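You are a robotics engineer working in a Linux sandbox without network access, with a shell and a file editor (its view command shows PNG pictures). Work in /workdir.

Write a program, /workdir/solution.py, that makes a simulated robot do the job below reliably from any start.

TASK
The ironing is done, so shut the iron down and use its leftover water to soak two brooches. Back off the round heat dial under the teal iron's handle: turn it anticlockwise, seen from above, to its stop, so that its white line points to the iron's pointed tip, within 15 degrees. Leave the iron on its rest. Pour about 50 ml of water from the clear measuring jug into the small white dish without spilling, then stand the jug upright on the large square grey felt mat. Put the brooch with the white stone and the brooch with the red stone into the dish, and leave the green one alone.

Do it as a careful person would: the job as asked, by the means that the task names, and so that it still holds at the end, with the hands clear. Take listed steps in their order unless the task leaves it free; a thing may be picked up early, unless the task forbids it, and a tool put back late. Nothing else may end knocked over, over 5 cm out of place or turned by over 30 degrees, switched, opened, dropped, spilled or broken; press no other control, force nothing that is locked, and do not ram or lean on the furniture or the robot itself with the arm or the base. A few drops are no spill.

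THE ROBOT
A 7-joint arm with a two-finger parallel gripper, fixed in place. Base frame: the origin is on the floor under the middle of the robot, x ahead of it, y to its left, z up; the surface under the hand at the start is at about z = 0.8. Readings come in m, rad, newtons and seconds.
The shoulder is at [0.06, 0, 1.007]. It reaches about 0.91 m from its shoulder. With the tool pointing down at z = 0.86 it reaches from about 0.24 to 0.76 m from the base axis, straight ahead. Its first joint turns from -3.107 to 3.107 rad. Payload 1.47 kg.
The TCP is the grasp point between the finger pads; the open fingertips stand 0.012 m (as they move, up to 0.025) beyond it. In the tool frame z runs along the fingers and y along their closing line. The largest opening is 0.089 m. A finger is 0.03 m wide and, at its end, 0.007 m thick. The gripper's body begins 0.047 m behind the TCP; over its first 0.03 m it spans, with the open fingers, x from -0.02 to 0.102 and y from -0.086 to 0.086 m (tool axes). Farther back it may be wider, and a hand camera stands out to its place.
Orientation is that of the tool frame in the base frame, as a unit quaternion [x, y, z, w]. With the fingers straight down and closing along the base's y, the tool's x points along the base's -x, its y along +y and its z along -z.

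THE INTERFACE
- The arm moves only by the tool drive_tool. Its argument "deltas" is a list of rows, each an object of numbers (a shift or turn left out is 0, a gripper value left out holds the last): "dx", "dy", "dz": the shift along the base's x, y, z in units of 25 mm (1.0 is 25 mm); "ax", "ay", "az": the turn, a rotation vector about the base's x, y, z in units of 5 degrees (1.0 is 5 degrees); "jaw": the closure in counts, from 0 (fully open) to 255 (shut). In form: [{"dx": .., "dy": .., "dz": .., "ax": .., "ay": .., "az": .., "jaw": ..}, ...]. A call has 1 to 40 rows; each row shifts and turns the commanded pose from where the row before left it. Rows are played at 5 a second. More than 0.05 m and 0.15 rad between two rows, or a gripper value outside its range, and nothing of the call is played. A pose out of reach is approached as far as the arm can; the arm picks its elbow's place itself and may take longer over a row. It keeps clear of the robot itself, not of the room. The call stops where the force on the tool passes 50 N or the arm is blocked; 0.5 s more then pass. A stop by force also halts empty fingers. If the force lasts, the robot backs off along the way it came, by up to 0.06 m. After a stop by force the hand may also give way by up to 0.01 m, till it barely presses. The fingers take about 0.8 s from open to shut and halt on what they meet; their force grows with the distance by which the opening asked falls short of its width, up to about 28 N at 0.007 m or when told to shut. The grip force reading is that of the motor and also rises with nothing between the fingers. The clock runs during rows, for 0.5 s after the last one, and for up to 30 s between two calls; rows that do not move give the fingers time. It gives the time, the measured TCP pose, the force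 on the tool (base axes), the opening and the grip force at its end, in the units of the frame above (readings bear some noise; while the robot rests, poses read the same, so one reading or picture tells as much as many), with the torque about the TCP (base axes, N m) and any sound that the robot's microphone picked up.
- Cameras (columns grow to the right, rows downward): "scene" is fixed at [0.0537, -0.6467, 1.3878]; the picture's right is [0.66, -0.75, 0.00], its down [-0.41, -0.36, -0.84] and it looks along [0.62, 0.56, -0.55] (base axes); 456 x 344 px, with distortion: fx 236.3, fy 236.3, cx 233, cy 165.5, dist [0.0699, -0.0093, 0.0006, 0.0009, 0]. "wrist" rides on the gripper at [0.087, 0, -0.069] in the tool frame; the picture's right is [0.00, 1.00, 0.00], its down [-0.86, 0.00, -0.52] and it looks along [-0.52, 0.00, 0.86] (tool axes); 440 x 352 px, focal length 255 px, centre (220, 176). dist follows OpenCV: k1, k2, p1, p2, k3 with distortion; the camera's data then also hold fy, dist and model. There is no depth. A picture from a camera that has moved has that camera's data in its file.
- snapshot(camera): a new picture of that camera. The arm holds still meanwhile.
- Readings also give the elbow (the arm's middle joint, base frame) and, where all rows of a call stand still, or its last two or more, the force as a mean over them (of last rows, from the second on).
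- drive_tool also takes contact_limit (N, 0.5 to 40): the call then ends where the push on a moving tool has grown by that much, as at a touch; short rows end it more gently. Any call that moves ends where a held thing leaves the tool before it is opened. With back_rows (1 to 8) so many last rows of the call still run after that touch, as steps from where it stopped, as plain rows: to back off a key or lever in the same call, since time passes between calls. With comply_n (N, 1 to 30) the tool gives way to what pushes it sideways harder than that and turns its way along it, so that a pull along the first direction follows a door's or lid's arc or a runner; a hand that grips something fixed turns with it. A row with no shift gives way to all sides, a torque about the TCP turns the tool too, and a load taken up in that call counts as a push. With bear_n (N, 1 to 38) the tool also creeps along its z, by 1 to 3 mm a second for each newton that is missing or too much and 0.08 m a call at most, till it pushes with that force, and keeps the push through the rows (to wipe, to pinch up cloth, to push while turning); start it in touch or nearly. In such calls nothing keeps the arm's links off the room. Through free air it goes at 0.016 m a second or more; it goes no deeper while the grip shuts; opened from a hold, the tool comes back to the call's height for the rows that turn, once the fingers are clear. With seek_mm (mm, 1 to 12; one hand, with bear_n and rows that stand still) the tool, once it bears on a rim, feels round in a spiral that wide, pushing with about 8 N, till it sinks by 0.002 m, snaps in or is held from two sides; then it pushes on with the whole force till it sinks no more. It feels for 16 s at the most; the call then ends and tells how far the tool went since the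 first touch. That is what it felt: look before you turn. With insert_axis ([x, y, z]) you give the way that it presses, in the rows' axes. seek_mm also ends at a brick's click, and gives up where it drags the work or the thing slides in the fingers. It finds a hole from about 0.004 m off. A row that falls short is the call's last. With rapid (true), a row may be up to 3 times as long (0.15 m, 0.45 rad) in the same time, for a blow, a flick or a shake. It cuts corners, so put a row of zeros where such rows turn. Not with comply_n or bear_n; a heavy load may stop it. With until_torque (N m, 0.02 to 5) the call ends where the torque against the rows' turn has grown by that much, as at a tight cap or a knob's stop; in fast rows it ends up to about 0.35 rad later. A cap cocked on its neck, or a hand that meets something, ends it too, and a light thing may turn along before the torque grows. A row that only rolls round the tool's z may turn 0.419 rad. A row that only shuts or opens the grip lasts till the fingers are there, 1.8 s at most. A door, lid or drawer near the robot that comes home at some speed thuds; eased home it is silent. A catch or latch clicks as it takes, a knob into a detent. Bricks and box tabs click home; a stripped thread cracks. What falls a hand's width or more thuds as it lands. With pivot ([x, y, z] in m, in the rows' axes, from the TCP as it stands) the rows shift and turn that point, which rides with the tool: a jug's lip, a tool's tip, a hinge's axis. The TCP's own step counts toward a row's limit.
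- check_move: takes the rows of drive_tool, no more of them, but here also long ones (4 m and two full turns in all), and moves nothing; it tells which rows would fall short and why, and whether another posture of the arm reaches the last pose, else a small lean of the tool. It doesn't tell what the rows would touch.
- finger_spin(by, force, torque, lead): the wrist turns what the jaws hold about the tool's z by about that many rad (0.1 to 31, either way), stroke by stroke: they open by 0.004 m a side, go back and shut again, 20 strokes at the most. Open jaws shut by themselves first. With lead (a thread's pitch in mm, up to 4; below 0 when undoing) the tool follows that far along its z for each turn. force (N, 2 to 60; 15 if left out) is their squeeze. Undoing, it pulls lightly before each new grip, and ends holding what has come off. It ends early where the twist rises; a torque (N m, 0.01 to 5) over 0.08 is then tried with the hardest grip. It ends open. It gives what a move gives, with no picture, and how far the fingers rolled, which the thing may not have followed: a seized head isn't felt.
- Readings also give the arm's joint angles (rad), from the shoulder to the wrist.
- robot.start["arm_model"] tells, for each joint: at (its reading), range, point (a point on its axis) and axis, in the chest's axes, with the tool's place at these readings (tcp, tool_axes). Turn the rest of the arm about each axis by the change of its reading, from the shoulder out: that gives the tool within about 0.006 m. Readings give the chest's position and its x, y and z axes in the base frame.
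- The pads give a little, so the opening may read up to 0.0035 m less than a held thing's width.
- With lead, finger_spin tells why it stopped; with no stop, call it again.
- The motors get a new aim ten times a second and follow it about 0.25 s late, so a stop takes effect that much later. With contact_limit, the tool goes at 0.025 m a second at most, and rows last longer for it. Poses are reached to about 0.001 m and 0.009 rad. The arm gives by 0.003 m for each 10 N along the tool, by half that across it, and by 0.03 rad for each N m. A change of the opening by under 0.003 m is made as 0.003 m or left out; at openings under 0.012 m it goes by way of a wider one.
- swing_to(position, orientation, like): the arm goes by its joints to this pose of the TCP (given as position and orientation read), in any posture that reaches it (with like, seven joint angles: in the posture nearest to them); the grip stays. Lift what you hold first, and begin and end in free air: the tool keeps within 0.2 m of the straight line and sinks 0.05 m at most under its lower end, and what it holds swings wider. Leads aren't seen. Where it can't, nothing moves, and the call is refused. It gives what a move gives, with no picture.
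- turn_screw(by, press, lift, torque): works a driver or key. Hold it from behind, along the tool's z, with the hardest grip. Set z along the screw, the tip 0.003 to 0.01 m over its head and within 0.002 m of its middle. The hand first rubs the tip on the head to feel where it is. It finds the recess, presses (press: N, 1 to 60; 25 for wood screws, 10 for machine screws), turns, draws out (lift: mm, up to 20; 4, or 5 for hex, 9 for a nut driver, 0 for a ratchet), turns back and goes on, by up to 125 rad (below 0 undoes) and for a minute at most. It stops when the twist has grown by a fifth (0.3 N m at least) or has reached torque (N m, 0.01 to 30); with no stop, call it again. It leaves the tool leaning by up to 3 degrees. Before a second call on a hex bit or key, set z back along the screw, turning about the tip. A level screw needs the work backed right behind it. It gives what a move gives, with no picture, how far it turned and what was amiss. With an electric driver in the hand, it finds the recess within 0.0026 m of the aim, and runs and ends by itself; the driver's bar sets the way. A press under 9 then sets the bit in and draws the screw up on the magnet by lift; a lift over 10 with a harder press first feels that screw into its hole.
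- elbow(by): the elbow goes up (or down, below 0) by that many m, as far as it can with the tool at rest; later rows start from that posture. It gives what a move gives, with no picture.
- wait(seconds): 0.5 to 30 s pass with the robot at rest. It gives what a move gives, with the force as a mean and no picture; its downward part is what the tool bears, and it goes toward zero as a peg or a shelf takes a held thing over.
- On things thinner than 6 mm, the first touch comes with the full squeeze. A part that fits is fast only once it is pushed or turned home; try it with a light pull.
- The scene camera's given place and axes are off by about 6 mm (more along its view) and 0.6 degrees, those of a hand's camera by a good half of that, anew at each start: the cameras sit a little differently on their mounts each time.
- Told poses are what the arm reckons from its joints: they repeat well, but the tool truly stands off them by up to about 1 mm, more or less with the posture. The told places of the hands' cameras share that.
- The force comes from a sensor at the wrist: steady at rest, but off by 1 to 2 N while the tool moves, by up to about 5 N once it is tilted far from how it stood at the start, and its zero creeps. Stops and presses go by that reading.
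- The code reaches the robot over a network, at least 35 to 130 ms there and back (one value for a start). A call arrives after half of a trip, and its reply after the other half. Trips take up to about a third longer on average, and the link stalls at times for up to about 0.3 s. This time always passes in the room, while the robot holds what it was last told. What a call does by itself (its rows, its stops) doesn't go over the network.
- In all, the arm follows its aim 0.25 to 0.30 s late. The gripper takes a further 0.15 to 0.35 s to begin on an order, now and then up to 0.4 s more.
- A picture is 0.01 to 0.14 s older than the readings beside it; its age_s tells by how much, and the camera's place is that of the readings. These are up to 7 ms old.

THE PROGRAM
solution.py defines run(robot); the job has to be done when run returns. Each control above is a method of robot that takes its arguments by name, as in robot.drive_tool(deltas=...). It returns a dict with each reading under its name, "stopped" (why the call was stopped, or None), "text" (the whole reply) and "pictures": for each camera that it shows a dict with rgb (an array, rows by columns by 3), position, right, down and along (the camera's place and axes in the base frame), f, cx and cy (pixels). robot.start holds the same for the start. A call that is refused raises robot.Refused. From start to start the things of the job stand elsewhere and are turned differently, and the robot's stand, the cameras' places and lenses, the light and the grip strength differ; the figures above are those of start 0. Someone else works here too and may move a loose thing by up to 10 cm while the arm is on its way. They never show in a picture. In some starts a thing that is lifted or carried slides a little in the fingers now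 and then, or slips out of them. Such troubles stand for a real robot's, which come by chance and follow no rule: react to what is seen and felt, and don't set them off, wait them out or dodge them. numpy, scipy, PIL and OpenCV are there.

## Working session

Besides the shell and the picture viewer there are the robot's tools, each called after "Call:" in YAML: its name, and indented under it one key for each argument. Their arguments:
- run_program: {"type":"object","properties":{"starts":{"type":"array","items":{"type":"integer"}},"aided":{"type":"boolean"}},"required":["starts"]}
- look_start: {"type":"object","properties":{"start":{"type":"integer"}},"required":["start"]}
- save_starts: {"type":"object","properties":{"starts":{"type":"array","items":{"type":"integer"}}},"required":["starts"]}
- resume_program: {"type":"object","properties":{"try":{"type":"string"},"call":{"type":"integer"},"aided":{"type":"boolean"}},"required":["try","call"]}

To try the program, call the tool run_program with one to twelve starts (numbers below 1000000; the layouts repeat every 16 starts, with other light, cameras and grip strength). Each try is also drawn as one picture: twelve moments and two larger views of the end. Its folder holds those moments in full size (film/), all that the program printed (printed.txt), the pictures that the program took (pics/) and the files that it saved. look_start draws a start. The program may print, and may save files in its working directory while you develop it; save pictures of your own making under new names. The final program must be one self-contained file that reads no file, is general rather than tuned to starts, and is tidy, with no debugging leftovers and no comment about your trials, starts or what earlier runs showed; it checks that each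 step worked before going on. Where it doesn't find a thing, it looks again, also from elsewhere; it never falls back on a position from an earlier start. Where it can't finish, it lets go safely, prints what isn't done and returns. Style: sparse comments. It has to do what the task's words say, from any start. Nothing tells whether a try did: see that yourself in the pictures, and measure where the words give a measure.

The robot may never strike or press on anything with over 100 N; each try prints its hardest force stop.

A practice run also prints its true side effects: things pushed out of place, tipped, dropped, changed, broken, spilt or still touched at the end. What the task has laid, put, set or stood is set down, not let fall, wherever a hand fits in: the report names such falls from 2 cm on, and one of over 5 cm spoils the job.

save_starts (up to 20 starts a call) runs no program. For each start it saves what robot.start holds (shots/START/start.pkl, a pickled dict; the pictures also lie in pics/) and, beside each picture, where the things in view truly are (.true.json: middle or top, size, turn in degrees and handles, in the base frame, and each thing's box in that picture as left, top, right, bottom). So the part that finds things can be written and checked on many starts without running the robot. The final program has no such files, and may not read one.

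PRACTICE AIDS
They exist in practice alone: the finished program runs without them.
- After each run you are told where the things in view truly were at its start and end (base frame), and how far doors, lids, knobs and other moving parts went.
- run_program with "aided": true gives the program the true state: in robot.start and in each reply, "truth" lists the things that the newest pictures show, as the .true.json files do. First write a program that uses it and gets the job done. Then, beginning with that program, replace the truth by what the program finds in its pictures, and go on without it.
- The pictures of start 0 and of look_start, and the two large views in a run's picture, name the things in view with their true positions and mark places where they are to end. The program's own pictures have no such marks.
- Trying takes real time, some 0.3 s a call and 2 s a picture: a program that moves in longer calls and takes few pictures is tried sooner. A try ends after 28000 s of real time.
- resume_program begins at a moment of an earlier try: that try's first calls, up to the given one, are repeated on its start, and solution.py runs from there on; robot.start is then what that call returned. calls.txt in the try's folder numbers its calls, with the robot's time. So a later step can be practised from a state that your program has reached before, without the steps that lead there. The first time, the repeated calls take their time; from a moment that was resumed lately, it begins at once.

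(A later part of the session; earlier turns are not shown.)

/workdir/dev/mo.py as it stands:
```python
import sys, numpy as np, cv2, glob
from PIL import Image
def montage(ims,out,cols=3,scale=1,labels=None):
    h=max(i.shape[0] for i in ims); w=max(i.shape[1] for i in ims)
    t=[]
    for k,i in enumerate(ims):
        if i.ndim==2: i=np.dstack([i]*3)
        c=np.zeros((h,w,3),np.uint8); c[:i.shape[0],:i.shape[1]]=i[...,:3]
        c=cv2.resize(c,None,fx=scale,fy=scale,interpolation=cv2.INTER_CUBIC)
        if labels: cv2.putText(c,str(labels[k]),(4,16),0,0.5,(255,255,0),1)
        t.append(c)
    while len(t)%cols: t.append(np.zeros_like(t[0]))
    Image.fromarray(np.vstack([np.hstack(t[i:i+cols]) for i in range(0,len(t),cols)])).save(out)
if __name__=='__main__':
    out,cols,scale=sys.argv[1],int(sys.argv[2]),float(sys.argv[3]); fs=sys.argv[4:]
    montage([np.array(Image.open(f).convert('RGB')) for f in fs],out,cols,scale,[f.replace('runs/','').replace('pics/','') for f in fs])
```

```bash
cd /workdir && cat src/e_job.py; cat dev/wrap.py; cat mk.sh
```

```text
# ---------------------------------------------------------------- poses for the work

WANTED_ML = 50.0
WALL_GRIP = 0.006
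CENTRE = np.array([0.42, 0.05, TABLE])
SURVEY = [camera_pose([x, y, TABLE], distance, 0, pitch) for x, y, distance, pitch in (
    (0.29, 0.1, 0.5, -26), (0.56, -0.12, 0.48, 0), (0.54, 0.31, 0.48, 0), (0.42, 0.36, 0.45, -12),
    (0.66, 0.36, 0.44, 10), (0.3, -0.2, 0.45, -22), (0.72, -0.05, 0.42, 8), (0.48, 0.08, 0.42, -10))]


def views_of(place, distance):
    """Several tool poses from which to look at a place."""
    out = bearing(place - SHOULDER)
    return [camera_pose(place, distance * far, out + yaw, pitch) for far, yaw, pitch in (
        (1, 0, -15), (1, 45, 0), (1, -20, 10), (1.15, 50, 20), (1.2, -45, 0), (1.3, 0, -28), (1.3, 20, 25))]


def fingers_at(point, yaw, lean, opening):
    """Tool pose that has the lowest edge of the fingertips at the point."""
    axes = tool_axes(yaw, lean)
    return point - axes @ [-0.015 * np.clip(lean / 12, -1, 1), 0, fingertip(opening)], axes


def pinch(angle, lean, side):
    """Tool pose, in the jug's frame, for a pinch of its wall so many degrees round from the spout."""
    depth = 0.024 - 0.03 * abs(np.sin(np.radians(lean)))
    axes = rot_z(angle) @ rot_y(3.0) @ rot_x(lean) @ np.array([[0, side, 0], [side, 0, 0], [0, 0, -1.0]])
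    return heading(angle) * (JUG_RADIUS - 0.055 * depth) + (JUG_HEIGHT - depth) * UP, axes


def backed(pose, distance):
    return shifted(pose, -distance * pose[1][:, 2])


def pouring(dish, spout, tilt):
    """Pose of the tilted jug with its lip low over the dish and its foot clear of the table."""
    t = np.radians(tilt)
    height = np.interp(tilt, [0, 15, 32], [0.042, 0.044, 0.024]) + JUG_HEIGHT * np.cos(t) - 0.019 * np.sin(t)
    axes = rot_z(spout) @ rot_y(tilt)
    return at_height(dish, TABLE + height) + 0.004 * heading(spout) - axes @ LIP, axes


JUG_WALL = np.vstack([heading(np.arange(0, 360, 20.0)) * (inner_radius(z) + 0.003) + z * UP
                      for z in (0, 0.035, 0.07, 0.11, JUG_HEIGHT)] + [LIP])
JUG_HANDLE = np.array([(-x, y, z) for x in (0.06, 0.101) for y in (-0.01, 0.01) for z in (0.03, 0.085, 0.139)])
JUG_POINTS = np.vstack([JUG_WALL, JUG_HANDLE])
BROOCH_POINTS = BROOCH_RADIUS * heading(np.arange(0, 360, 60.0))


def in_tool(points, hold):
    return (points - hold[0]) @ hold[1]


# ---------------------------------------------------------------- the job

class Job:
    """Holds what is known of the room and does the steps."""

    def __init__(self, robot):
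        self.arm = Arm(robot)
        self.room = self.arm.room
        self.brooches, self.soaking = {}, []
        self.dish = self.mat = self.iron = self.jug = self.level = None
        self.hold = self.load = None

    # ------------------------------------------------------------ looking

    def pictures(self, poses):
        for pose in poses:
            if self.arm.travel(pose):
                yield self.arm.look()

    def look_for(self, finder, poses, name):
        for picture in self.pictures(poses):
            found = finder(picture)
            if found is not None:
                return found
        raise Unfinished(f"could not find the {name}")

    def note_dish(self, place):
        self.dish = place
        self.room["dish"] = post(place, DISH_RADIUS, DISH_TOP)

    def note_brooch(self, colour, place):
        self.brooches[colour] = place
        self.room["brooch " + colour] = post(place, BROOCH_RADIUS, place[2] + 0.007)

    def note_iron(self, tip, nose):
        self.iron = tip, nose
        for name, start, end, width, top in (("rest", -0.016, 0.285, 0.07, 0.006), ("nose", -0.005, 0.06, 0.035, 0.075),
                                             ("body", 0.06, 0.278, 0.058, 0.085), ("handle", 0.068, 0.25, 0.018, 0.16)):
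            middle = at_height(tip, TABLE) - (start + end) / 2 * heading(nose)
            self.room["iron " + name] = box(middle, [(end - start) / 2, width, top], nose)

    def note_jug(self, foot, spout):
        self.jug = foot, rot_z(spout)
        self.room["jug body"] = post(foot + 0.005 * heading(spout), 0.066, foot[2] + JUG_HEIGHT)
        self.room["jug handle"] = box(foot - 0.08 * heading(spout), [0.021, 0.01, 0.139], spout)

    def keep_off_wall(self, y):
        """The space beyond the farthest thing on the table's left counts as wall."""
        self.room["wall"] = side_wall(y + 0.025)

    def survey(self):
        arm = self.arm
        self.keep_off_wall(max(0.48, arm.pose[0][1] + 0.06))
        self.room["unknown"] = box([0.85, 0.2, TABLE], [0.45, 0.6, 0.225])
        if arm.opening < FULL_OPENING - 0.002:
            arm.grip(FULL_OPENING)
        views = self.pictures(SURVEY)
        first = list(itertools.islice(views, 3))
        arm.mount, fit = calibrate(first or [arm.look()])
        if fit < 0.8:
            arm.mount = np.zeros(6)
        best = {}

        def offer(name, fit, *found):
            if fit > best.get(name, (0,))[0]:
                best[name] = fit, *found

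        needed = {"dish", "mat", "iron", "jug", "red", "white"}
        for count, picture in enumerate(itertools.chain([Picture(p.data, arm.mount) for p in first], views), 1):
            for name, finder in (("dish", find_dish), ("mat", find_mat), ("iron", find_iron), ("jug", find_jug)):
                found = finder(picture)
                if found is not None:
                    offer(name, found[-1], *found[:-1])
            for colour, place, fit in find_brooches(picture):
                offer(colour, fit, place)
            bottle = find_bottle(picture)
            if bottle is not None:
                self.room["bottle"] = post(bottle, 0.06, TABLE + 0.23)
            if count >= len(first) and needed <= best.keys():
                break
        else:
            raise Unfinished("could not find: " + ", ".join(sorted(needed - best.keys())))
        del self.room["unknown"]
        self.note_dish(*best["dish"][1:])
        self.note_iron(*best["iron"][1:])
        self.note_jug(*best["jug"][1:])
        self.mat = best["mat"][1:]
        self.room["mat"] = box(at_height(self.mat[0], TABLE), [MAT_HALF, MAT_HALF, MAT_TOP - TABLE], self.mat[1])
        for colour in best.keys() & {"red", "white", "green"}:
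            self.note_brooch(colour, best[colour][1])
        self.keep_off_wall(max(0.45, self.jug_reach()))

    def jug_reach(self):
        return (self.jug[0] + JUG_POINTS @ self.jug[1].T)[:, 1].max()

    # ------------------------------------------------------------ the dial

    def see_dial(self):
        """The dial's place, its line's heading and the heading from which the hand gets at it."""
        for _ in range(3):
            tip, nose = self.iron
            middle = at_height(tip - 0.12 * heading(nose), TABLE + 0.05)
            above = [camera_pose(middle, 0.4, nose + 180, 0)] + SURVEY[2:]
            self.note_iron(*self.look_for(find_iron, above, "iron")[:2])
            tip, nose = self.iron
            guess = at_height(tip - 0.149 * heading(nose), DIAL_TOP)
            side = min(nose - 90, nose + 90, key=lambda a: abs(wrap(a - bearing(guess - SHOULDER))))
            for picture in self.pictures(camera_pose(guess, d, side + a, p)
                                         for d, a, p in ((0.21, 0, 50), (0.23, -15, 46), (0.28, 5, 48))):
                found = find_dial(picture, guess)
                if found is not None and norm(found[0] - guess) < 0.025:
                    return found[0], found[1], side
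                if found is not None:
                    break
        raise Unfinished("could not find the dial")

    def turn_dial(self):
        for _ in range(4):
            dial, _, side = self.see_dial()
            outside = fingers_at(at_height(dial, IRON_DECK + 0.012) - 0.06 * heading(side), side, 82, 0.04)
            if not self.arm.travel(shifted(outside, 0.03 * UP - 0.02 * heading(side))):
                raise Unfinished("the dial is out of reach")
            self.arm.move(outside, jaw=100)
            found = find_dial(self.arm.look(), dial)
            if found is None or norm(found[0] - dial) > 0.008:
                self.arm.move(shifted(outside, 0.03 * UP - 0.05 * heading(side)))
                continue
            stopped = self.wind_dial((dial + found[0]) / 2, side)
            self.arm.move(shifted(self.arm.aim, -0.035 * heading(side)), 0.01)
            self.arm.move(shifted(outside, 0.03 * UP - 0.02 * heading(side)))
            found = find_dial(self.arm.look(), dial)
            if stopped and found and found[1] is not None and abs(wrap(found[1] - self.iron[1])) < 11:
                return
        raise Unfinished("the dial is not at its stop")

    def wind_dial(self, dial, side):
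        """Reach in under the handle and turn the dial stroke by stroke. Returns whether it met the stop."""
        arm = self.arm

        def pose(yaw, z, depth=0.006):
            return fingers_at(at_height(dial, z) + depth * heading(yaw), yaw, 82, 0.04)

        if arm.feel(pose(side, IRON_DECK + 0.006, -0.021), 0.005) \
                or not arm.feel(pose(side, IRON_DECK - 0.006, -0.021), 0.0007, 3):
            return False
        z = (arm.pose[0] + arm.pose[1] @ [-0.015, 0, fingertip(arm.opening)])[2] + 0.0025
        arm.move(pose(side, z, -0.021))
        if arm.feel(pose(side, z), 0.004, 5):
            return False
        stopped = False
        for _ in range(10):
            arm.move(pose(side - 22, z), angle=3.5)
            if arm.grip(0.0365) < 0.038:
                break
            stroke = [pose(side + a, z) for a in range(-20, 15, 2)]
            stopped = arm.follow(stroke, until_torque=0.15) is not None
            arm.grip(0.054)
            if stopped:
                break
        arm.grip(0.054)
        arm.move(pose(side, z), angle=3.5)
        return stopped

    # ------------------------------------------------------------ carrying

    def held_pose(self):
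        return compose(self.arm.aim, inverse(self.hold))

    def in_hand(self, poses):
        return [compose(pose, self.hold) for pose in poses]

    def way_to(self, goal, ignore=()):
        """Tool poses that take the held thing upright to the goal pose, low and clear of all else; or None."""
        arm, start = self.arm, self.held_pose()
        body = dict(load=in_tool(self.load, self.hold), ignore=ignore)
        first, last = bearing(start[1][:, 0]), bearing(goal[1][:, 0])
        spin, out = wrap(last - first), bearing(start[0] - SHOULDER)
        hubs = [[SHOULDER + r * heading(out + a)] for a in (10, 20, 0, -15) for r in (0.4, 0.5)]
        needed = min(0.012, arm.clearance(arm.joints[None], **body)[0] - 0.003)
        for level, vias in itertools.product((0.04, 0.065, 0.11, 0.17), [[]] + hubs + [[CENTRE]] + [h + [CENTRE] for h in hubs]):
            z = max(TABLE + level, min(start[0][2], goal[0][2]))
            places = [at_height(p, max(z, p[2] if p is start[0] or p is goal[0] else z)) for p in [start[0], *vias, goal[0]]]
            lengths = np.cumsum([0] + [norm(b - a) + 1e-3 for a, b in zip(places, places[1:])])
            begin = lengths[1] if vias else 0
            for total in (spin, spin - np.copysign(360, spin)):
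                if abs(total) > 320:
                    continue
                count = int(max(lengths[-1] / 0.018, abs(total) / 4 * lengths[-1] / (lengths[-1] - begin), 2))
                s = lengths[-1] * (1 - np.cos(np.linspace(0, np.pi, int(1.4 * count) + 1))) / 2
                points = np.stack([np.interp(s, lengths, np.array(places)[:, i]) for i in range(3)], 1)
                turns = first + total * np.interp(s, [begin, lengths[-1]], [0, 1])
                across = [(p, rot_z(a)) for p, a in zip(points, turns)]
                poses = self.in_hand(line(start, across[0], 0.012, 4, True) + across[1:] + line(across[-1], goal, 0.012, 4, True))
                if arm.rehearse([poses[::2] + poses[-1:]], arm.joints, **body)[0][0] >= needed and arm.accepts(poses):
                    return poses
        return None

    def carry(self, poses):
        """Follow the poses with the held thing. Returns whether it is still in the fingers."""
        stopped = self.arm.follow(poses)
        if self.arm.opening < 0.0015:
            return False
        if stopped:
            raise Unfinished(f"the arm was stopped: {stopped}")
        return True

    # ------------------------------------------------------------ the jug

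    def see_jug(self):
        for _ in range(3):
            guess = self.jug[0]
            seen = []
            for picture in self.pictures(views_of(guess + 0.11 * UP, 0.26)[1:]):
                found = find_jug(picture, around(guess, 0.14), guess[2])
                if found is None:
                    break
                seen.append((picture, found))
                if len(seen) == 2:
                    break
            if len(seen) == 2 and norm(seen[0][1][0] - seen[1][1][0]) < 0.006:
                self.note_jug(*max((found for _, found in seen), key=lambda f: f[2])[:2])
                self.level = water_level([picture for picture, _ in seen], self.jug[0])
                self.keep_off_wall(max(0.45, self.jug_reach()))
                return
            found = seen[-1][1] if seen else self.look_for(find_jug, SURVEY[2:] + SURVEY[:2], "jug")
            self.note_jug(*found[:2])
        raise Unfinished("could not find the jug")

    def view_with(self, hold):
        """What the camera would see of the jug's frame with this hold."""
        picture = self.arm.imagine(hold, WALL_GRIP)
        picture.hide(JUG_WALL)
        picture.hide(JUG_HANDLE)
        return picture

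    def sight_places(self, hold):
        """Places below the held jug, in its frame, at which a dish is in full view; nearest to the lip first."""
        span = np.arange(-0.24, 0.25, 0.02)
        places = np.array(list(itertools.product(span, span, (-0.018, -0.04, -0.07, -0.11))))
        clear = self.view_with(hold).seen(circles(places, np.full(len(places), DISH_RADIUS + 0.006), 24)[:, :, 0])
        places = places[clear.all(1)]
        return places[np.argsort(norm((places - [LIP[0], 0, 0]) * [1, 1, 1.5]))]

    def pour_plans(self, hold):
        """Ways to pour with this hold, best first: the spout's heading and the jug's pose for looking at the dish."""
        arm, spouts = self.arm, np.arange(0.0, 360.0, 10.0)
        body = dict(opening=WALL_GRIP, load=in_tool(JUG_POINTS, hold), ignore=("jug", "dish"))
        tilts = np.linspace(0, tilt_that_keeps(jug_volume(self.level) - WANTED_ML) + 4, 12)
        gaps, trails = arm.rehearse([[compose(pouring(self.dish, s, t), hold) for t in tilts] for s in spouts], **body)
        good = gaps > 0.008
        ease = ndimage.gaussian_filter1d(good * np.minimum(gaps, 0.02), 2.5, mode="wrap")
        places = self.sight_places(hold)[:60:3]
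        for i in [i for i in np.argsort(-ease) if good[i] and len(places)]:
            start = pouring(self.dish, spouts[i], 0)
< truncated lines 310-391 >
...             continue
            if not guesses:
                break
            self.note_dish(guesses.pop())
        raise Unfinished("could not bring the jug to the dish")

    def jug_tilt(self):
        return np.degrees(np.arccos(compose(self.arm.pose, inverse(self.hold))[1][2, 2]))

    def tip(self, spout, look, tilt):
        """Tilt the jug over the dish, let the water run and come back."""
        arm = self.arm

        def tilting(a, b, count):
            share = (1 - np.cos(np.linspace(0, np.pi, count + 1)[1:])) / 2
            return [pouring(self.dish, spout, t) for t in a + (b - a) * share]

        start, asked = pouring(self.dish, spout, 0), tilt - 5
        forth = line(look, start, 0.018, ease=True) + tilting(0, asked, 22)
        if not arm.accepts(self.in_hand(forth + tilting(asked, tilt + 1, 2))):
            raise Unfinished("the arm cannot tilt the jug here")
        self.carry_jug(self.in_hand(forth))
        arm.look()
        for _ in range(8):
            short = tilt - self.jug_tilt()
            if short < 0.2:
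                break
            step = short - 0.7 if short > 1.5 else short
            self.carry_jug(self.in_hand(tilting(asked, asked + step, int(2 + 1.5 * step))))
            asked += step
        arm.weigh(2.5)
        reached = self.jug_tilt()
        self.carry_jug(self.in_hand(tilting(asked, 0, 20) + line(start, look, 0.018, ease=True)))
        return reached

    def pour(self):
        volume = jug_volume(self.level)
        tilt = tilt_that_keeps(volume - 20) - 0.5
        (spout, look), picture = self.face_dish()
        for _ in range(14):
            tilt = self.tip(spout, look, tilt)
            picture = self.look_past_jug()
            found = find_dish(picture, around(self.dish, 0.16))
            if found is None or norm(found[0] - self.dish) > 0.008:
                (spout, look), picture = self.face_dish()
            else:
                self.note_dish(found[0])
            poured = dish_water(picture, self.dish)
            if poured > WANTED_ML - 6:
                return
            tilt += tilt_that_keeps(volume - WANTED_ML) - tilt_that_keeps(volume - poured) if poured > 5 else 1.3
        raise Unfinished("the dish did not fill")

    def parking_spots(self):
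        middle, yaw = self.mat
        span = np.arange(-0.15, 0.151, 0.03)
        spots = middle + np.array([(x, y, 0) for x in span for y in span]) @ rot_z(yaw).T
        space = np.min([norm((spots - place)[:, :2]) + (0.13 if name == "green" else 0)
                        for name, place in dict(self.brooches, dish=self.dish).items()], 0)
        order = np.argsort(norm(spots - SHOULDER) - 3 * np.minimum(space, 0.3))
        return spots[order]

    def park_jug(self):
        arm, spout = self.arm, bearing(self.held_pose()[1][:, 0])
        goals = [(spot + 0.028 * UP, rot_z(spout + a)) for spot in self.parking_spots()[:12]
                 for a in (0, 30, -30, 60, -60, 100, -100, 140, -140, 180)]
        paths = [self.in_hand([goal, shifted(goal, -0.035 * UP), shifted(goal, 0.06 * UP)]) for goal in goals]
        gaps = arm.rehearse(paths, load=in_tool(JUG_POINTS, self.hold), ignore=("mat", "table"))[0]
        for goal in itertools.islice(itertools.compress(goals, gaps > 0.02), 12):
            way = self.way_to(goal)
            if way is not None:
                self.carry_jug(way)
                self.set_down_jug(MAT_TOP)
                return
        raise Unfinished("found no place for the jug on the mat")

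    def set_down_jug(self, z):
        arm, (foot, axes) = self.arm, self.held_pose()
        arm.look()
        if not arm.feel(compose((at_height(foot, z + 0.012), axes), self.hold), 0.003):
            if not arm.feel(compose((at_height(foot, z - 0.02), axes), self.hold), 0.0008):
                raise Unfinished("the jug did not come down on anything")
        arm.grip(0.03)
        self.hold = None
        self.note_jug(at_height(foot, z), bearing(axes[:, 0]))
        arm.move(backed(arm.aim, 0.08), 0.012)
        found = find_jug(arm.look(), around(foot, 0.05), z, 0.5)
        if found is None:
            found = self.look_for(lambda p: find_jug(p, around(foot, 0.1), z), views_of(foot + 0.11 * UP, 0.28), "upright jug")
        self.note_jug(*found[:2])

    # ------------------------------------------------------------ the brooches

    def brooch_in(self, picture, colour, region=on_table):
        found = [f for f in find_brooches(picture, region) if f[0] == colour]
        return max(found, key=lambda f: f[2])[1] if found else None

    def support(self, place):
        on_mat = np.abs((place - self.mat[0]) @ rot_z(self.mat[1]))[:2].max() < MAT_HALF
        return MAT_TOP if on_mat else TABLE

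    def reach_over(self, colour):
        """Bring the open fingers over the brooch. Returns the heading and lean of the hand."""
        place = at_height(self.brooches[colour], self.support(self.brooches[colour]))
        out = bearing(place - SHOULDER)
        options = [(out + a, lean) for lean in (0, 12, 24) for a in (0, -30, 30, -60, 60, -90, 90, -130, 130)]
        paths = [[shifted(fingers_at(place, *option, 0.045), z * UP) for z in (0.07, 0.03, 0.001)] for option in options]
        gaps, trails = self.arm.rehearse(paths, opening=0.046, ignore=("mat", "table", "brooch " + colour))
        for i in np.flatnonzero(gaps > 0.008):
            if self.arm.travel(paths[i][0], trails[i, 0]):
                return options[i]
        raise Unfinished(f"the {colour} brooch is out of reach")

    def take_brooch(self, colour):
        arm = self.arm
        arm.grip(0.046)
        yaw, lean = self.reach_over(colour)
        guess = self.brooches[colour]
        place = self.brooch_in(arm.look(), colour, around(guess, 0.15))
        if place is None:
            place = self.look_for(lambda p: self.brooch_in(p, colour), views_of(guess, 0.3)[:3] + SURVEY, colour + " brooch")
        self.note_brooch(colour, place)
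        if norm(place - guess) > 0.012:
            return False
        place = at_height(place, self.support(place))
        down = fingers_at(place, yaw, lean, arm.opening)
        arm.move(shifted(down, 0.025 * UP))
        if not arm.feel(shifted(down, 0.004 * UP), 0.004, 3):
            arm.feel(shifted(down, -0.006 * UP), 0.0008, 3)
        if abs(arm.pose[0][2] - down[0][2]) < 0.0035:
            arm.move(shifted(arm.aim, (fingertip(0.03) - fingertip(arm.opening) + 0.0008) * UP))
            if 0.025 < arm.grip(0) < 0.036:
                self.hold, self.load = compose(inverse((place, rot_z(yaw))), arm.aim), BROOCH_POINTS
                if self.carry(line(arm.aim, shifted(arm.aim, 0.03 * UP), 0.006, ease=True)) and arm.opening > 0.025:
                    del self.room["brooch " + colour]
                    return True
                self.hold = None
            arm.grip(0.046)
        arm.move(shifted(down, 0.07 * UP))
        return False

    def lay_in_dish(self, colour):
        """Carry the held brooch to the dish and set it down there. Returns False if it is lost on the way."""
        arm = self.arm
        for attempt in range(8):
            out = bearing(self.dish - SHOULDER)
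            goals = [(self.dish + 0.02 * UP, rot_z(out + a)) for a in (0, 30, -30, 60, -60, 90, -90)]
            goal, way = next(((g, w) for g in goals if (w := self.way_to(g)) is not None), (None, None))
            if goal is None:
                raise Unfinished("the dish is out of reach")
            if not self.carry(way):
                return False
            picture = arm.look()
            found = find_dish(picture, around(self.dish, 0.16))
            if found is None:
                raise Unfinished("lost sight of the dish")
            shift = norm(found[0] - self.dish)
            self.note_dish(found[0])
            if shift < 0.012:
                break
        offset = 0.015 * goal[1][:, 0] * (1 if self.soaking else -1)
        spot = at_height(self.dish, DISH_FLOOR + 0.007) + offset, goal[1]
        if not self.carry(self.in_hand(line(self.held_pose(), shifted(spot, 0.025 * UP), 0.012, ease=True))):
            return False
        if arm.feel(compose(spot, self.hold), 0.002, 2):
            arm.move(shifted(arm.aim, 0.002 * UP))
        arm.grip(arm.opening + 0.007)
        self.hold = None
        arm.move(shifted(arm.aim, 0.07 * UP), 0.012)
        return True

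    def soak(self, colour):
        for _ in range(8):
            if self.take_brooch(colour) and self.lay_in_dish(colour):
                self.arm.look()
                self.soaking.append(colour)
                return
            self.hold = None
        raise Unfinished(f"could not put the {colour} brooch into the dish")

    def retire(self):
        self.arm.travel(SURVEY[0])


def run(robot):
    job = Job(robot)
    steps = [("look round", job.survey), ("turn the dial off", job.turn_dial), ("take the jug", job.take_jug),
             ("pour 50 ml", job.pour), ("stand the jug on the mat", job.park_jug),
             ("soak the white brooch", lambda: job.soak("white")), ("soak the red brooch", lambda: job.soak("red")),
             ("clear the hand", job.retire)]
    for i, (name, step) in enumerate(steps):
        try:
            step()
        except (Unfinished, robot.Refused) as trouble:
            print(f"Stopped: {trouble}. Not done: " + "; ".join(name for name, _ in steps[i:]))
            return


# ---- development logging
import time as _time, pickle as _pickle, traceback as _tb
np.set_printoptions(precision=4, suppress=True, linewidth=200)
_log = open("log.txt", "w")
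_state = dict(depth=0, t=0.0, n=0, truth=None, looks=[], job=None)


def _short(v):
    if isinstance(v, Picture):
        return f"<pic {v.data.get('n')}>"
    if isinstance(v, np.ndarray):
        if v.shape == (3, 3):
            return f"R(x>{bearing(v[:, 0]):.0f},z{np.round(v[:, 2], 2)})"
        return str(v) if v.size < 10 else f"arr{v.shape}"
    if isinstance(v, (list, tuple)):
        if len(v) > 6:
            return f"[{len(v)}: ..{_short(v[-1])}]"
        return "(" + ", ".join(_short(x) for x in v) + ")"
    if isinstance(v, (float, np.floating)):
        return f"{v:.4g}"
    if callable(v):
        return "fn"
    return str(v)[:200]


def _say(*a):
    print(f"{_state['n']:3d} {_state['t']:5.0f} " + " " * _state["depth"] + " ".join(x if isinstance(x, str) else _short(x) for x in a), file=_log, flush=True)


def _trace(owner, name, enter=False, args=True):
    f = owner[name] if isinstance(owner, dict) else getattr(owner, name)

    def g(*a, **k):
        shown = a if isinstance(owner, dict) else a[1:]
        if enter:
            _say(">", name, *shown)
        _state["depth"] += enter
        t = _time.process_time()
        try:
            r = f(*a, **k)
        finally:
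            _state["depth"] -= enter
        _say("<" if enter else "-", name, *(shown if args and not enter else ()), "=", r, f"[{_time.process_time() - t:.1f}s]")
        return r
    if isinstance(owner, dict):
        owner[name] = g
    else:
        setattr(owner, name, g)


class _Spy:
    def __init__(self, robot):
        self._r, self.start, self.Refused = robot, robot.start, robot.Refused
        self.aided = "truth" in robot.start

    def __getattr__(self, name):
        def call(**k):
            _state["n"] += 1
            try:
                r = getattr(self._r, name)(**k)
            except self.Refused as e:
                _state.setdefault("replies", []).append((name, k, None))
                _say("REFUSED", name, str(e)[:200])
                raise
            _state["t"] = r.get("time", _state["t"])
            _state.setdefault("replies", []).append((name, k, r))
            if name == "snapshot":
                for c, d in r["pictures"].items():
                    d["n"] = _state["n"]
                job = _state["job"]
                _state["looks"].append(dict(n=_state["n"], pics=r["pictures"], truth=r.get("truth"), mount=job.arm.mount, opening=job.arm.opening,
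                                            pose=job.arm.pose, aim=job.arm.aim, hold=job.hold, dish=job.dish))
                if r.get("truth"):
                    items = [f"{t['name'].split()[-1]} {np.array(t.get('centre', t.get('top')))}" + "".join(f" {x}={t[x]}" for x in ('yaw', 'tilt', 'now') if x in t)
                             for t in r["truth"] if t["name"] in ("measuring jug", "trinket dish", "hijab brooch", "iron heat dial")]
                    new = [i for i in items if i not in _state.setdefault("told", set())]
                    _state["told"].update(new)
                    if new:
                        _say("  TRUTH:", "; ".join(new))
            elif name == "check_move":
                if "would fall short" in r["text"]:
                    _say("  check:", r["text"][:300].replace("\n", " "))
            elif name != "swing_to" or r["stopped"]:
                _say(f"  {name}", len(k.get("deltas", ())), np.array(r["position"]), "F", np.round(r.get("mean force", r["wrist_force"]), 2), "T", np.round(r["torque"], 3),
                     f"w={r['grip_width']} {r['grip_force']}", str(r["stopped"] or "")[:70], str(r.get("heard") or ""))
            return r
        return call


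for _n in "find_dish find_brooches find_iron find_dial find_mat find_jug water_level dish_water calibrate".split():
    _trace(globals(), _n)
for _n in [n for n in vars(Job) if n in """survey see_dial turn_dial wind_dial see_jug take_jug face_dish pour park_jug set_down_jug take_brooch lay_in_dish soak retire
        reach_over tip let_go check_dish check_all regrip seek_dish""".split()]:
    _trace(Job, _n, True)
_trace(Job, "way_to")
_trace(Job, "jug_tilt")
_weigh, _park, _pinch = Arm.weigh, Job.park_jug, pinch


def _weigh2(self, seconds=1.0):
    r = _weigh(self, seconds)
    if seconds > 2 and self.robot.aided:
        self.robot.snapshot(camera="scene")
        self.look()
    return r


def _park2(self):
    _park(self)
    if self.arm.robot.aided:
        foot = self.jug[0]
        pics = list(itertools.islice(self.pictures(views_of(foot + 0.11 * UP, 0.26)[1:]), 2))
        for p in pics:
            f = find_jug(p, around(foot, 0.05), foot[2], 0.5)
            if f:
                water_level([p], f[0])


Arm.weigh, Job.park_jug = _weigh2, _park2
_trace(Arm, "travel")
_init, _run = Job.__init__, run


def _new_init(self, robot):
    _init(self, robot)
    _state["job"] = self


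Job.__init__ = _new_init


def run(robot):
    try:
        _run(_Spy(robot))
    except Exception:
        _say(_tb.format_exc())
        print(_tb.format_exc()[-600:])
    finally:
        _pickle.dump(_state["looks"], open("looks.pkl", "wb"))
        _pickle.dump((robot.start, _state.get("replies")), open("replies.pkl", "wb"))
        print("calls", _state["n"], "time", _state["t"])
#!/bin/sh
cd /workdir; cat src/a_base.py src/b_arm.py src/c_picture.py src/d_things.py src/e_job.py "$@" > solution.py; python3 -m py_compile solution.py
```

```bash
cd /workdir && sed -n 296,396p src/e_job.py; cat dev/m3.py; cat dev/lk.py; cat dev/sim.py; cat dev/data.py
```

```text
        places = places[clear.all(1)]
        return places[np.argsort(norm((places - [LIP[0], 0, 0]) * [1, 1, 1.5]))]

    def pour_plans(self, hold):
        """Ways to pour with this hold, best first: the spout's heading and the jug's pose for looking at the dish."""
        arm, spouts = self.arm, np.arange(0.0, 360.0, 10.0)
        body = dict(opening=WALL_GRIP, load=in_tool(JUG_POINTS, hold), ignore=("jug", "dish"))
        tilts = np.linspace(0, tilt_that_keeps(jug_volume(self.level) - WANTED_ML) + 4, 12)
        gaps, trails = arm.rehearse([[compose(pouring(self.dish, s, t), hold) for t in tilts] for s in spouts], **body)
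        good = gaps > 0.008
        ease = ndimage.gaussian_filter1d(good * np.minimum(gaps, 0.02), 2.5, mode="wrap")
        places = self.sight_places(hold)[:60:3]
        for i in [i for i in np.argsort(-ease) if good[i] and len(places)]:
            start = pouring(self.dish, spouts[i], 0)
            looks = [(self.dish - start[1] @ place, start[1]) for place in places]
            paths = [[compose((start[0] + u * (look[0] - start[0]), start[1]), hold) for u in np.linspace(0, 1, 7)]
                     for look in looks]
            clear = (arm.rehearse(paths, trails[i, 0], **body)[0] > 0.012) & [look[0][0] > 0.24 for look in looks]
            if clear.any():
                yield spouts[i], looks[clear.argmax()]

    def choose_pinch(self):
        """A hold on the jug that is in reach and lets it be poured, and the posture to start from."""
        options = [(sign * angle, lean, -sign * facing) for angle in (150, 140, 130, 120, 105, 90, 75) for sign in (1, -1)
                   for lean in (0, 10, -10, 20, -20, 30, -30, 40, -40) for facing in (1, -1)]
        options.sort(key=lambda o: abs(abs(o[0]) - 140) / 30 + abs(o[1]) / 20 + 0.6 * (o[0] * o[2] > 0))
        holds = [pinch(*option) for option in options]
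        grasps = [compose(self.jug, hold) for hold in holds]
        paths = [[backed(g, 0.08), backed(g, 0.04), g, shifted(g, 0.03 * UP), shifted(g, 0.055 * UP)] for g in grasps]
        gaps, trails = self.arm.rehearse(paths, opening=0.03, ignore=("jug body",))
        for i in np.flatnonzero(gaps > 0.005):
            if next(self.pour_plans(holds[i]), None) is not None:
                yield holds[i], trails[i, 0]

    def take_jug(self):
        arm = self.arm
        for _ in range(5):
            self.see_jug()
            arm.grip(0.03)
            hold = next((h for h, q in self.choose_pinch() if arm.travel(backed(compose(self.jug, h), 0.08), q)), None)
            if hold is None:
                raise Unfinished("the jug is out of reach")
            before = self.jug
            found = find_jug(arm.look(), around(before[0], 0.14), before[0][2], 0.5)
            if found is None:
                continue
            self.note_jug(*found[:2])
            if norm(found[0] - before[0]) > 0.008 or abs(wrap(found[1] - bearing(before[1][:, 0]))) > 8:
                continue
            grasp = compose(self.jug, hold)
            arm.move(backed(grasp, 0.06))
            if not arm.feel(grasp, 0.005, 5):
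                empty = arm.weigh()
                arm.look()
                if 0.0015 < arm.grip(0) < 0.014:
                    arm.look()
                    self.hold, self.load = hold, JUG_POINTS
                    lifted = self.carry(line(arm.aim, shifted(grasp, 0.025 * UP), 0.004, ease=True))
                    self.weight = arm.weigh() - empty
                    arm.look()
                    if lifted and self.weight > 1.5:
                        del self.room["jug body"], self.room["jug handle"]
                        return
                    self.hold = None
                arm.grip(0.03)
            arm.move(backed(grasp, 0.09))
        raise Unfinished("could not get hold of the jug")

    def carry_jug(self, poses):
        if not self.carry(poses):
            self.hold = None
            raise Unfinished("the jug slipped out of the fingers")

    def look_past_jug(self):
        picture, (foot, axes) = self.arm.look(), self.held_pose()
        picture.hide(foot + JUG_WALL @ axes.T)
        picture.hide(foot + JUG_HANDLE @ axes.T)
        return picture

    def face_dish(self):
        """Bring the jug to where the dish is in full view, wherever that now is. Returns the plan and the picture."""
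        last = self.dish
        guesses = [last + 0.09 * heading(a) for a in range(0, 360, 60)]
        for _ in range(10):
            plan, way = next(((p, w) for p in itertools.islice(self.pour_plans(self.hold), 12)
                              if (w := self.way_to(p[1])) is not None), (None, None))
            if plan is not None:
                self.carry_jug(way)
                picture = self.look_past_jug()
                found = find_dish(picture, around(last, 0.16))
                if found is not None:
                    shift = norm(found[0] - self.dish)
                    self.note_dish(found[0])
                    if shift < 0.008:
                        return plan, picture
                    continue
            if not guesses:
                break
            self.note_dish(guesses.pop())
        raise Unfinished("could not bring the jug to the dish")

exec(open('dev/data.py').read()); src()
CHANNELS['red']=(1,-0.6,-0.4)
def loadrun(r):
    L=pickle.load(open(f'runs/{r}/looks.pkl','rb')); return [l for l in L if 'wrist' in l['pics']]
P=lambda l: Picture(l['pics']['wrist'],l['mount'],l['opening'])
def tj(l): return next(t for t in l['truth'] if t['name']=='measuring jug')
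az=np.arange(55,130,0.2); zs=np.arange(0.135,0.01,-0.0002)
def wall(az,z): return (inner_radius(z)+0.003)[...,None]*heading(az)+z[...,None]*UP
def redness(p):
    r=(p.rgb@np.float32([1,-.6,-.4]))/(smooth(p.rgb.mean(2),2)+15)
    d=smooth(r,0.8)-smooth(r,4)
    return d/np.median(np.abs(d))*p.free
lv=np.arange(0.01,0.14,0.0001); TZ=np.interp(np.arange(1,9)*125,jug_volume(lv),lv)
ticks=np.vstack([strokes(wall(np.linspace(70,88 if k%2 else 80,13 if k%2 else 7),np.full(13 if k%2 else 7,z))) for k,z in enumerate(TZ)])
if __name__=='__main__':
  print(TZ)
  ims=[]
  for s in (1,3,4,8,9):
    L=loadrun(f'015_start{s}'); i=[k for k,l in enumerate(L) if l['hold'] is not None and l['opening']<0.01][0]
    for l in (L[i-2],L[i-1]):
        p=P(l); foot,ax=compose(l['pose'],inverse(L[i]['hold'])); yaw=bearing(ax[:,0])
        def sc(x,b=1.2):
            f=np.c_[x[:,:2],0*x[:,0]+0.8]
            return p.contrast(placed(ticks,x,0.8),b,'ridge','red').mean(1)+p.contrast(placed(jug_outline(),x,0.8),b,'ridge').mean(1)*2+0.5*np.max([p.contrast(circles(f+h*UP,np.full(len(x),inner_radius(h)+.0005)),b,channel='teal').mean(1) for h in [{1:.0545,3:.047,4:.054,8:.0475,9:.0495}[s]]],0)
        x=climb(lambda x:sc(x,3.0),[*foot[:2],yaw],[.002,.002,2])[0]; x,f=climb(sc,x,[.0007,.0007,1])
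        t=tj(l); tf=np.array(t['centre'][:2])-0.0148*heading(t['yaw'])[:2]
        print(s,l['n'],np.round((x[:2]-foot[:2])*1e3,1),round(x[2]-yaw,1),round(f,2),'vs truth',np.round((x[:2]-tf)*1e3,1),round(wrap(x[2]-t['yaw']-180),1))
        pts=at_height(x,0.8)+wall(*np.broadcast_arrays(az,zs[:,None]))@rot_z(x[2]).T
        ims.append(np.clip(100+8*sample(redness(p),p.project(pts)),0,255).astype(np.uint8))
  montage(ims,'out/a.png',5,0.9)
# python3 dev/lk.py run cols scale n...   montage of the looks of a run
import sys,pickle,glob; sys.path.insert(0,'dev')
from mo import montage
r=glob.glob('runs/'+sys.argv[1]+'*')[0]
L=pickle.load(open(r+'/looks.pkl','rb'))
ns=[int(a) for a in sys.argv[4:]]
L=[l for l in L if not ns or l['n'] in ns]
montage([list(l['pics'].values())[0]['rgb'] for l in L],'out/a.png',int(sys.argv[2]),float(sys.argv[3]),[l['n'] for l in L])
exec(open('dev/data.py').read()); src()
class Refused(Exception): pass
class Fake:
    Refused=Refused
    def __init__(s,n): s.start=pickle.load(open(f'shots/{n}/start.pkl','rb'))
    def check_move(s,deltas): return {'text':''}
import sys,pickle,glob,os,time; sys.path.insert(0,'dev')
from mo import montage
import numpy as np
np.set_printoptions(precision=4,suppress=True,linewidth=220)
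V={}
for f in sorted(glob.glob('runs/009_*/views.pkl')+glob.glob('runs/010_*/views.pkl')):
    V[int(f.split('start')[1].split('/')[0])]=pickle.load(open(f,'rb'))
V=dict(sorted(V.items()))
def src(*names):
    for n in names or sorted(glob.glob('src/*.py')):
        exec(compile(open(n).read(),n,'exec'),globals())
```

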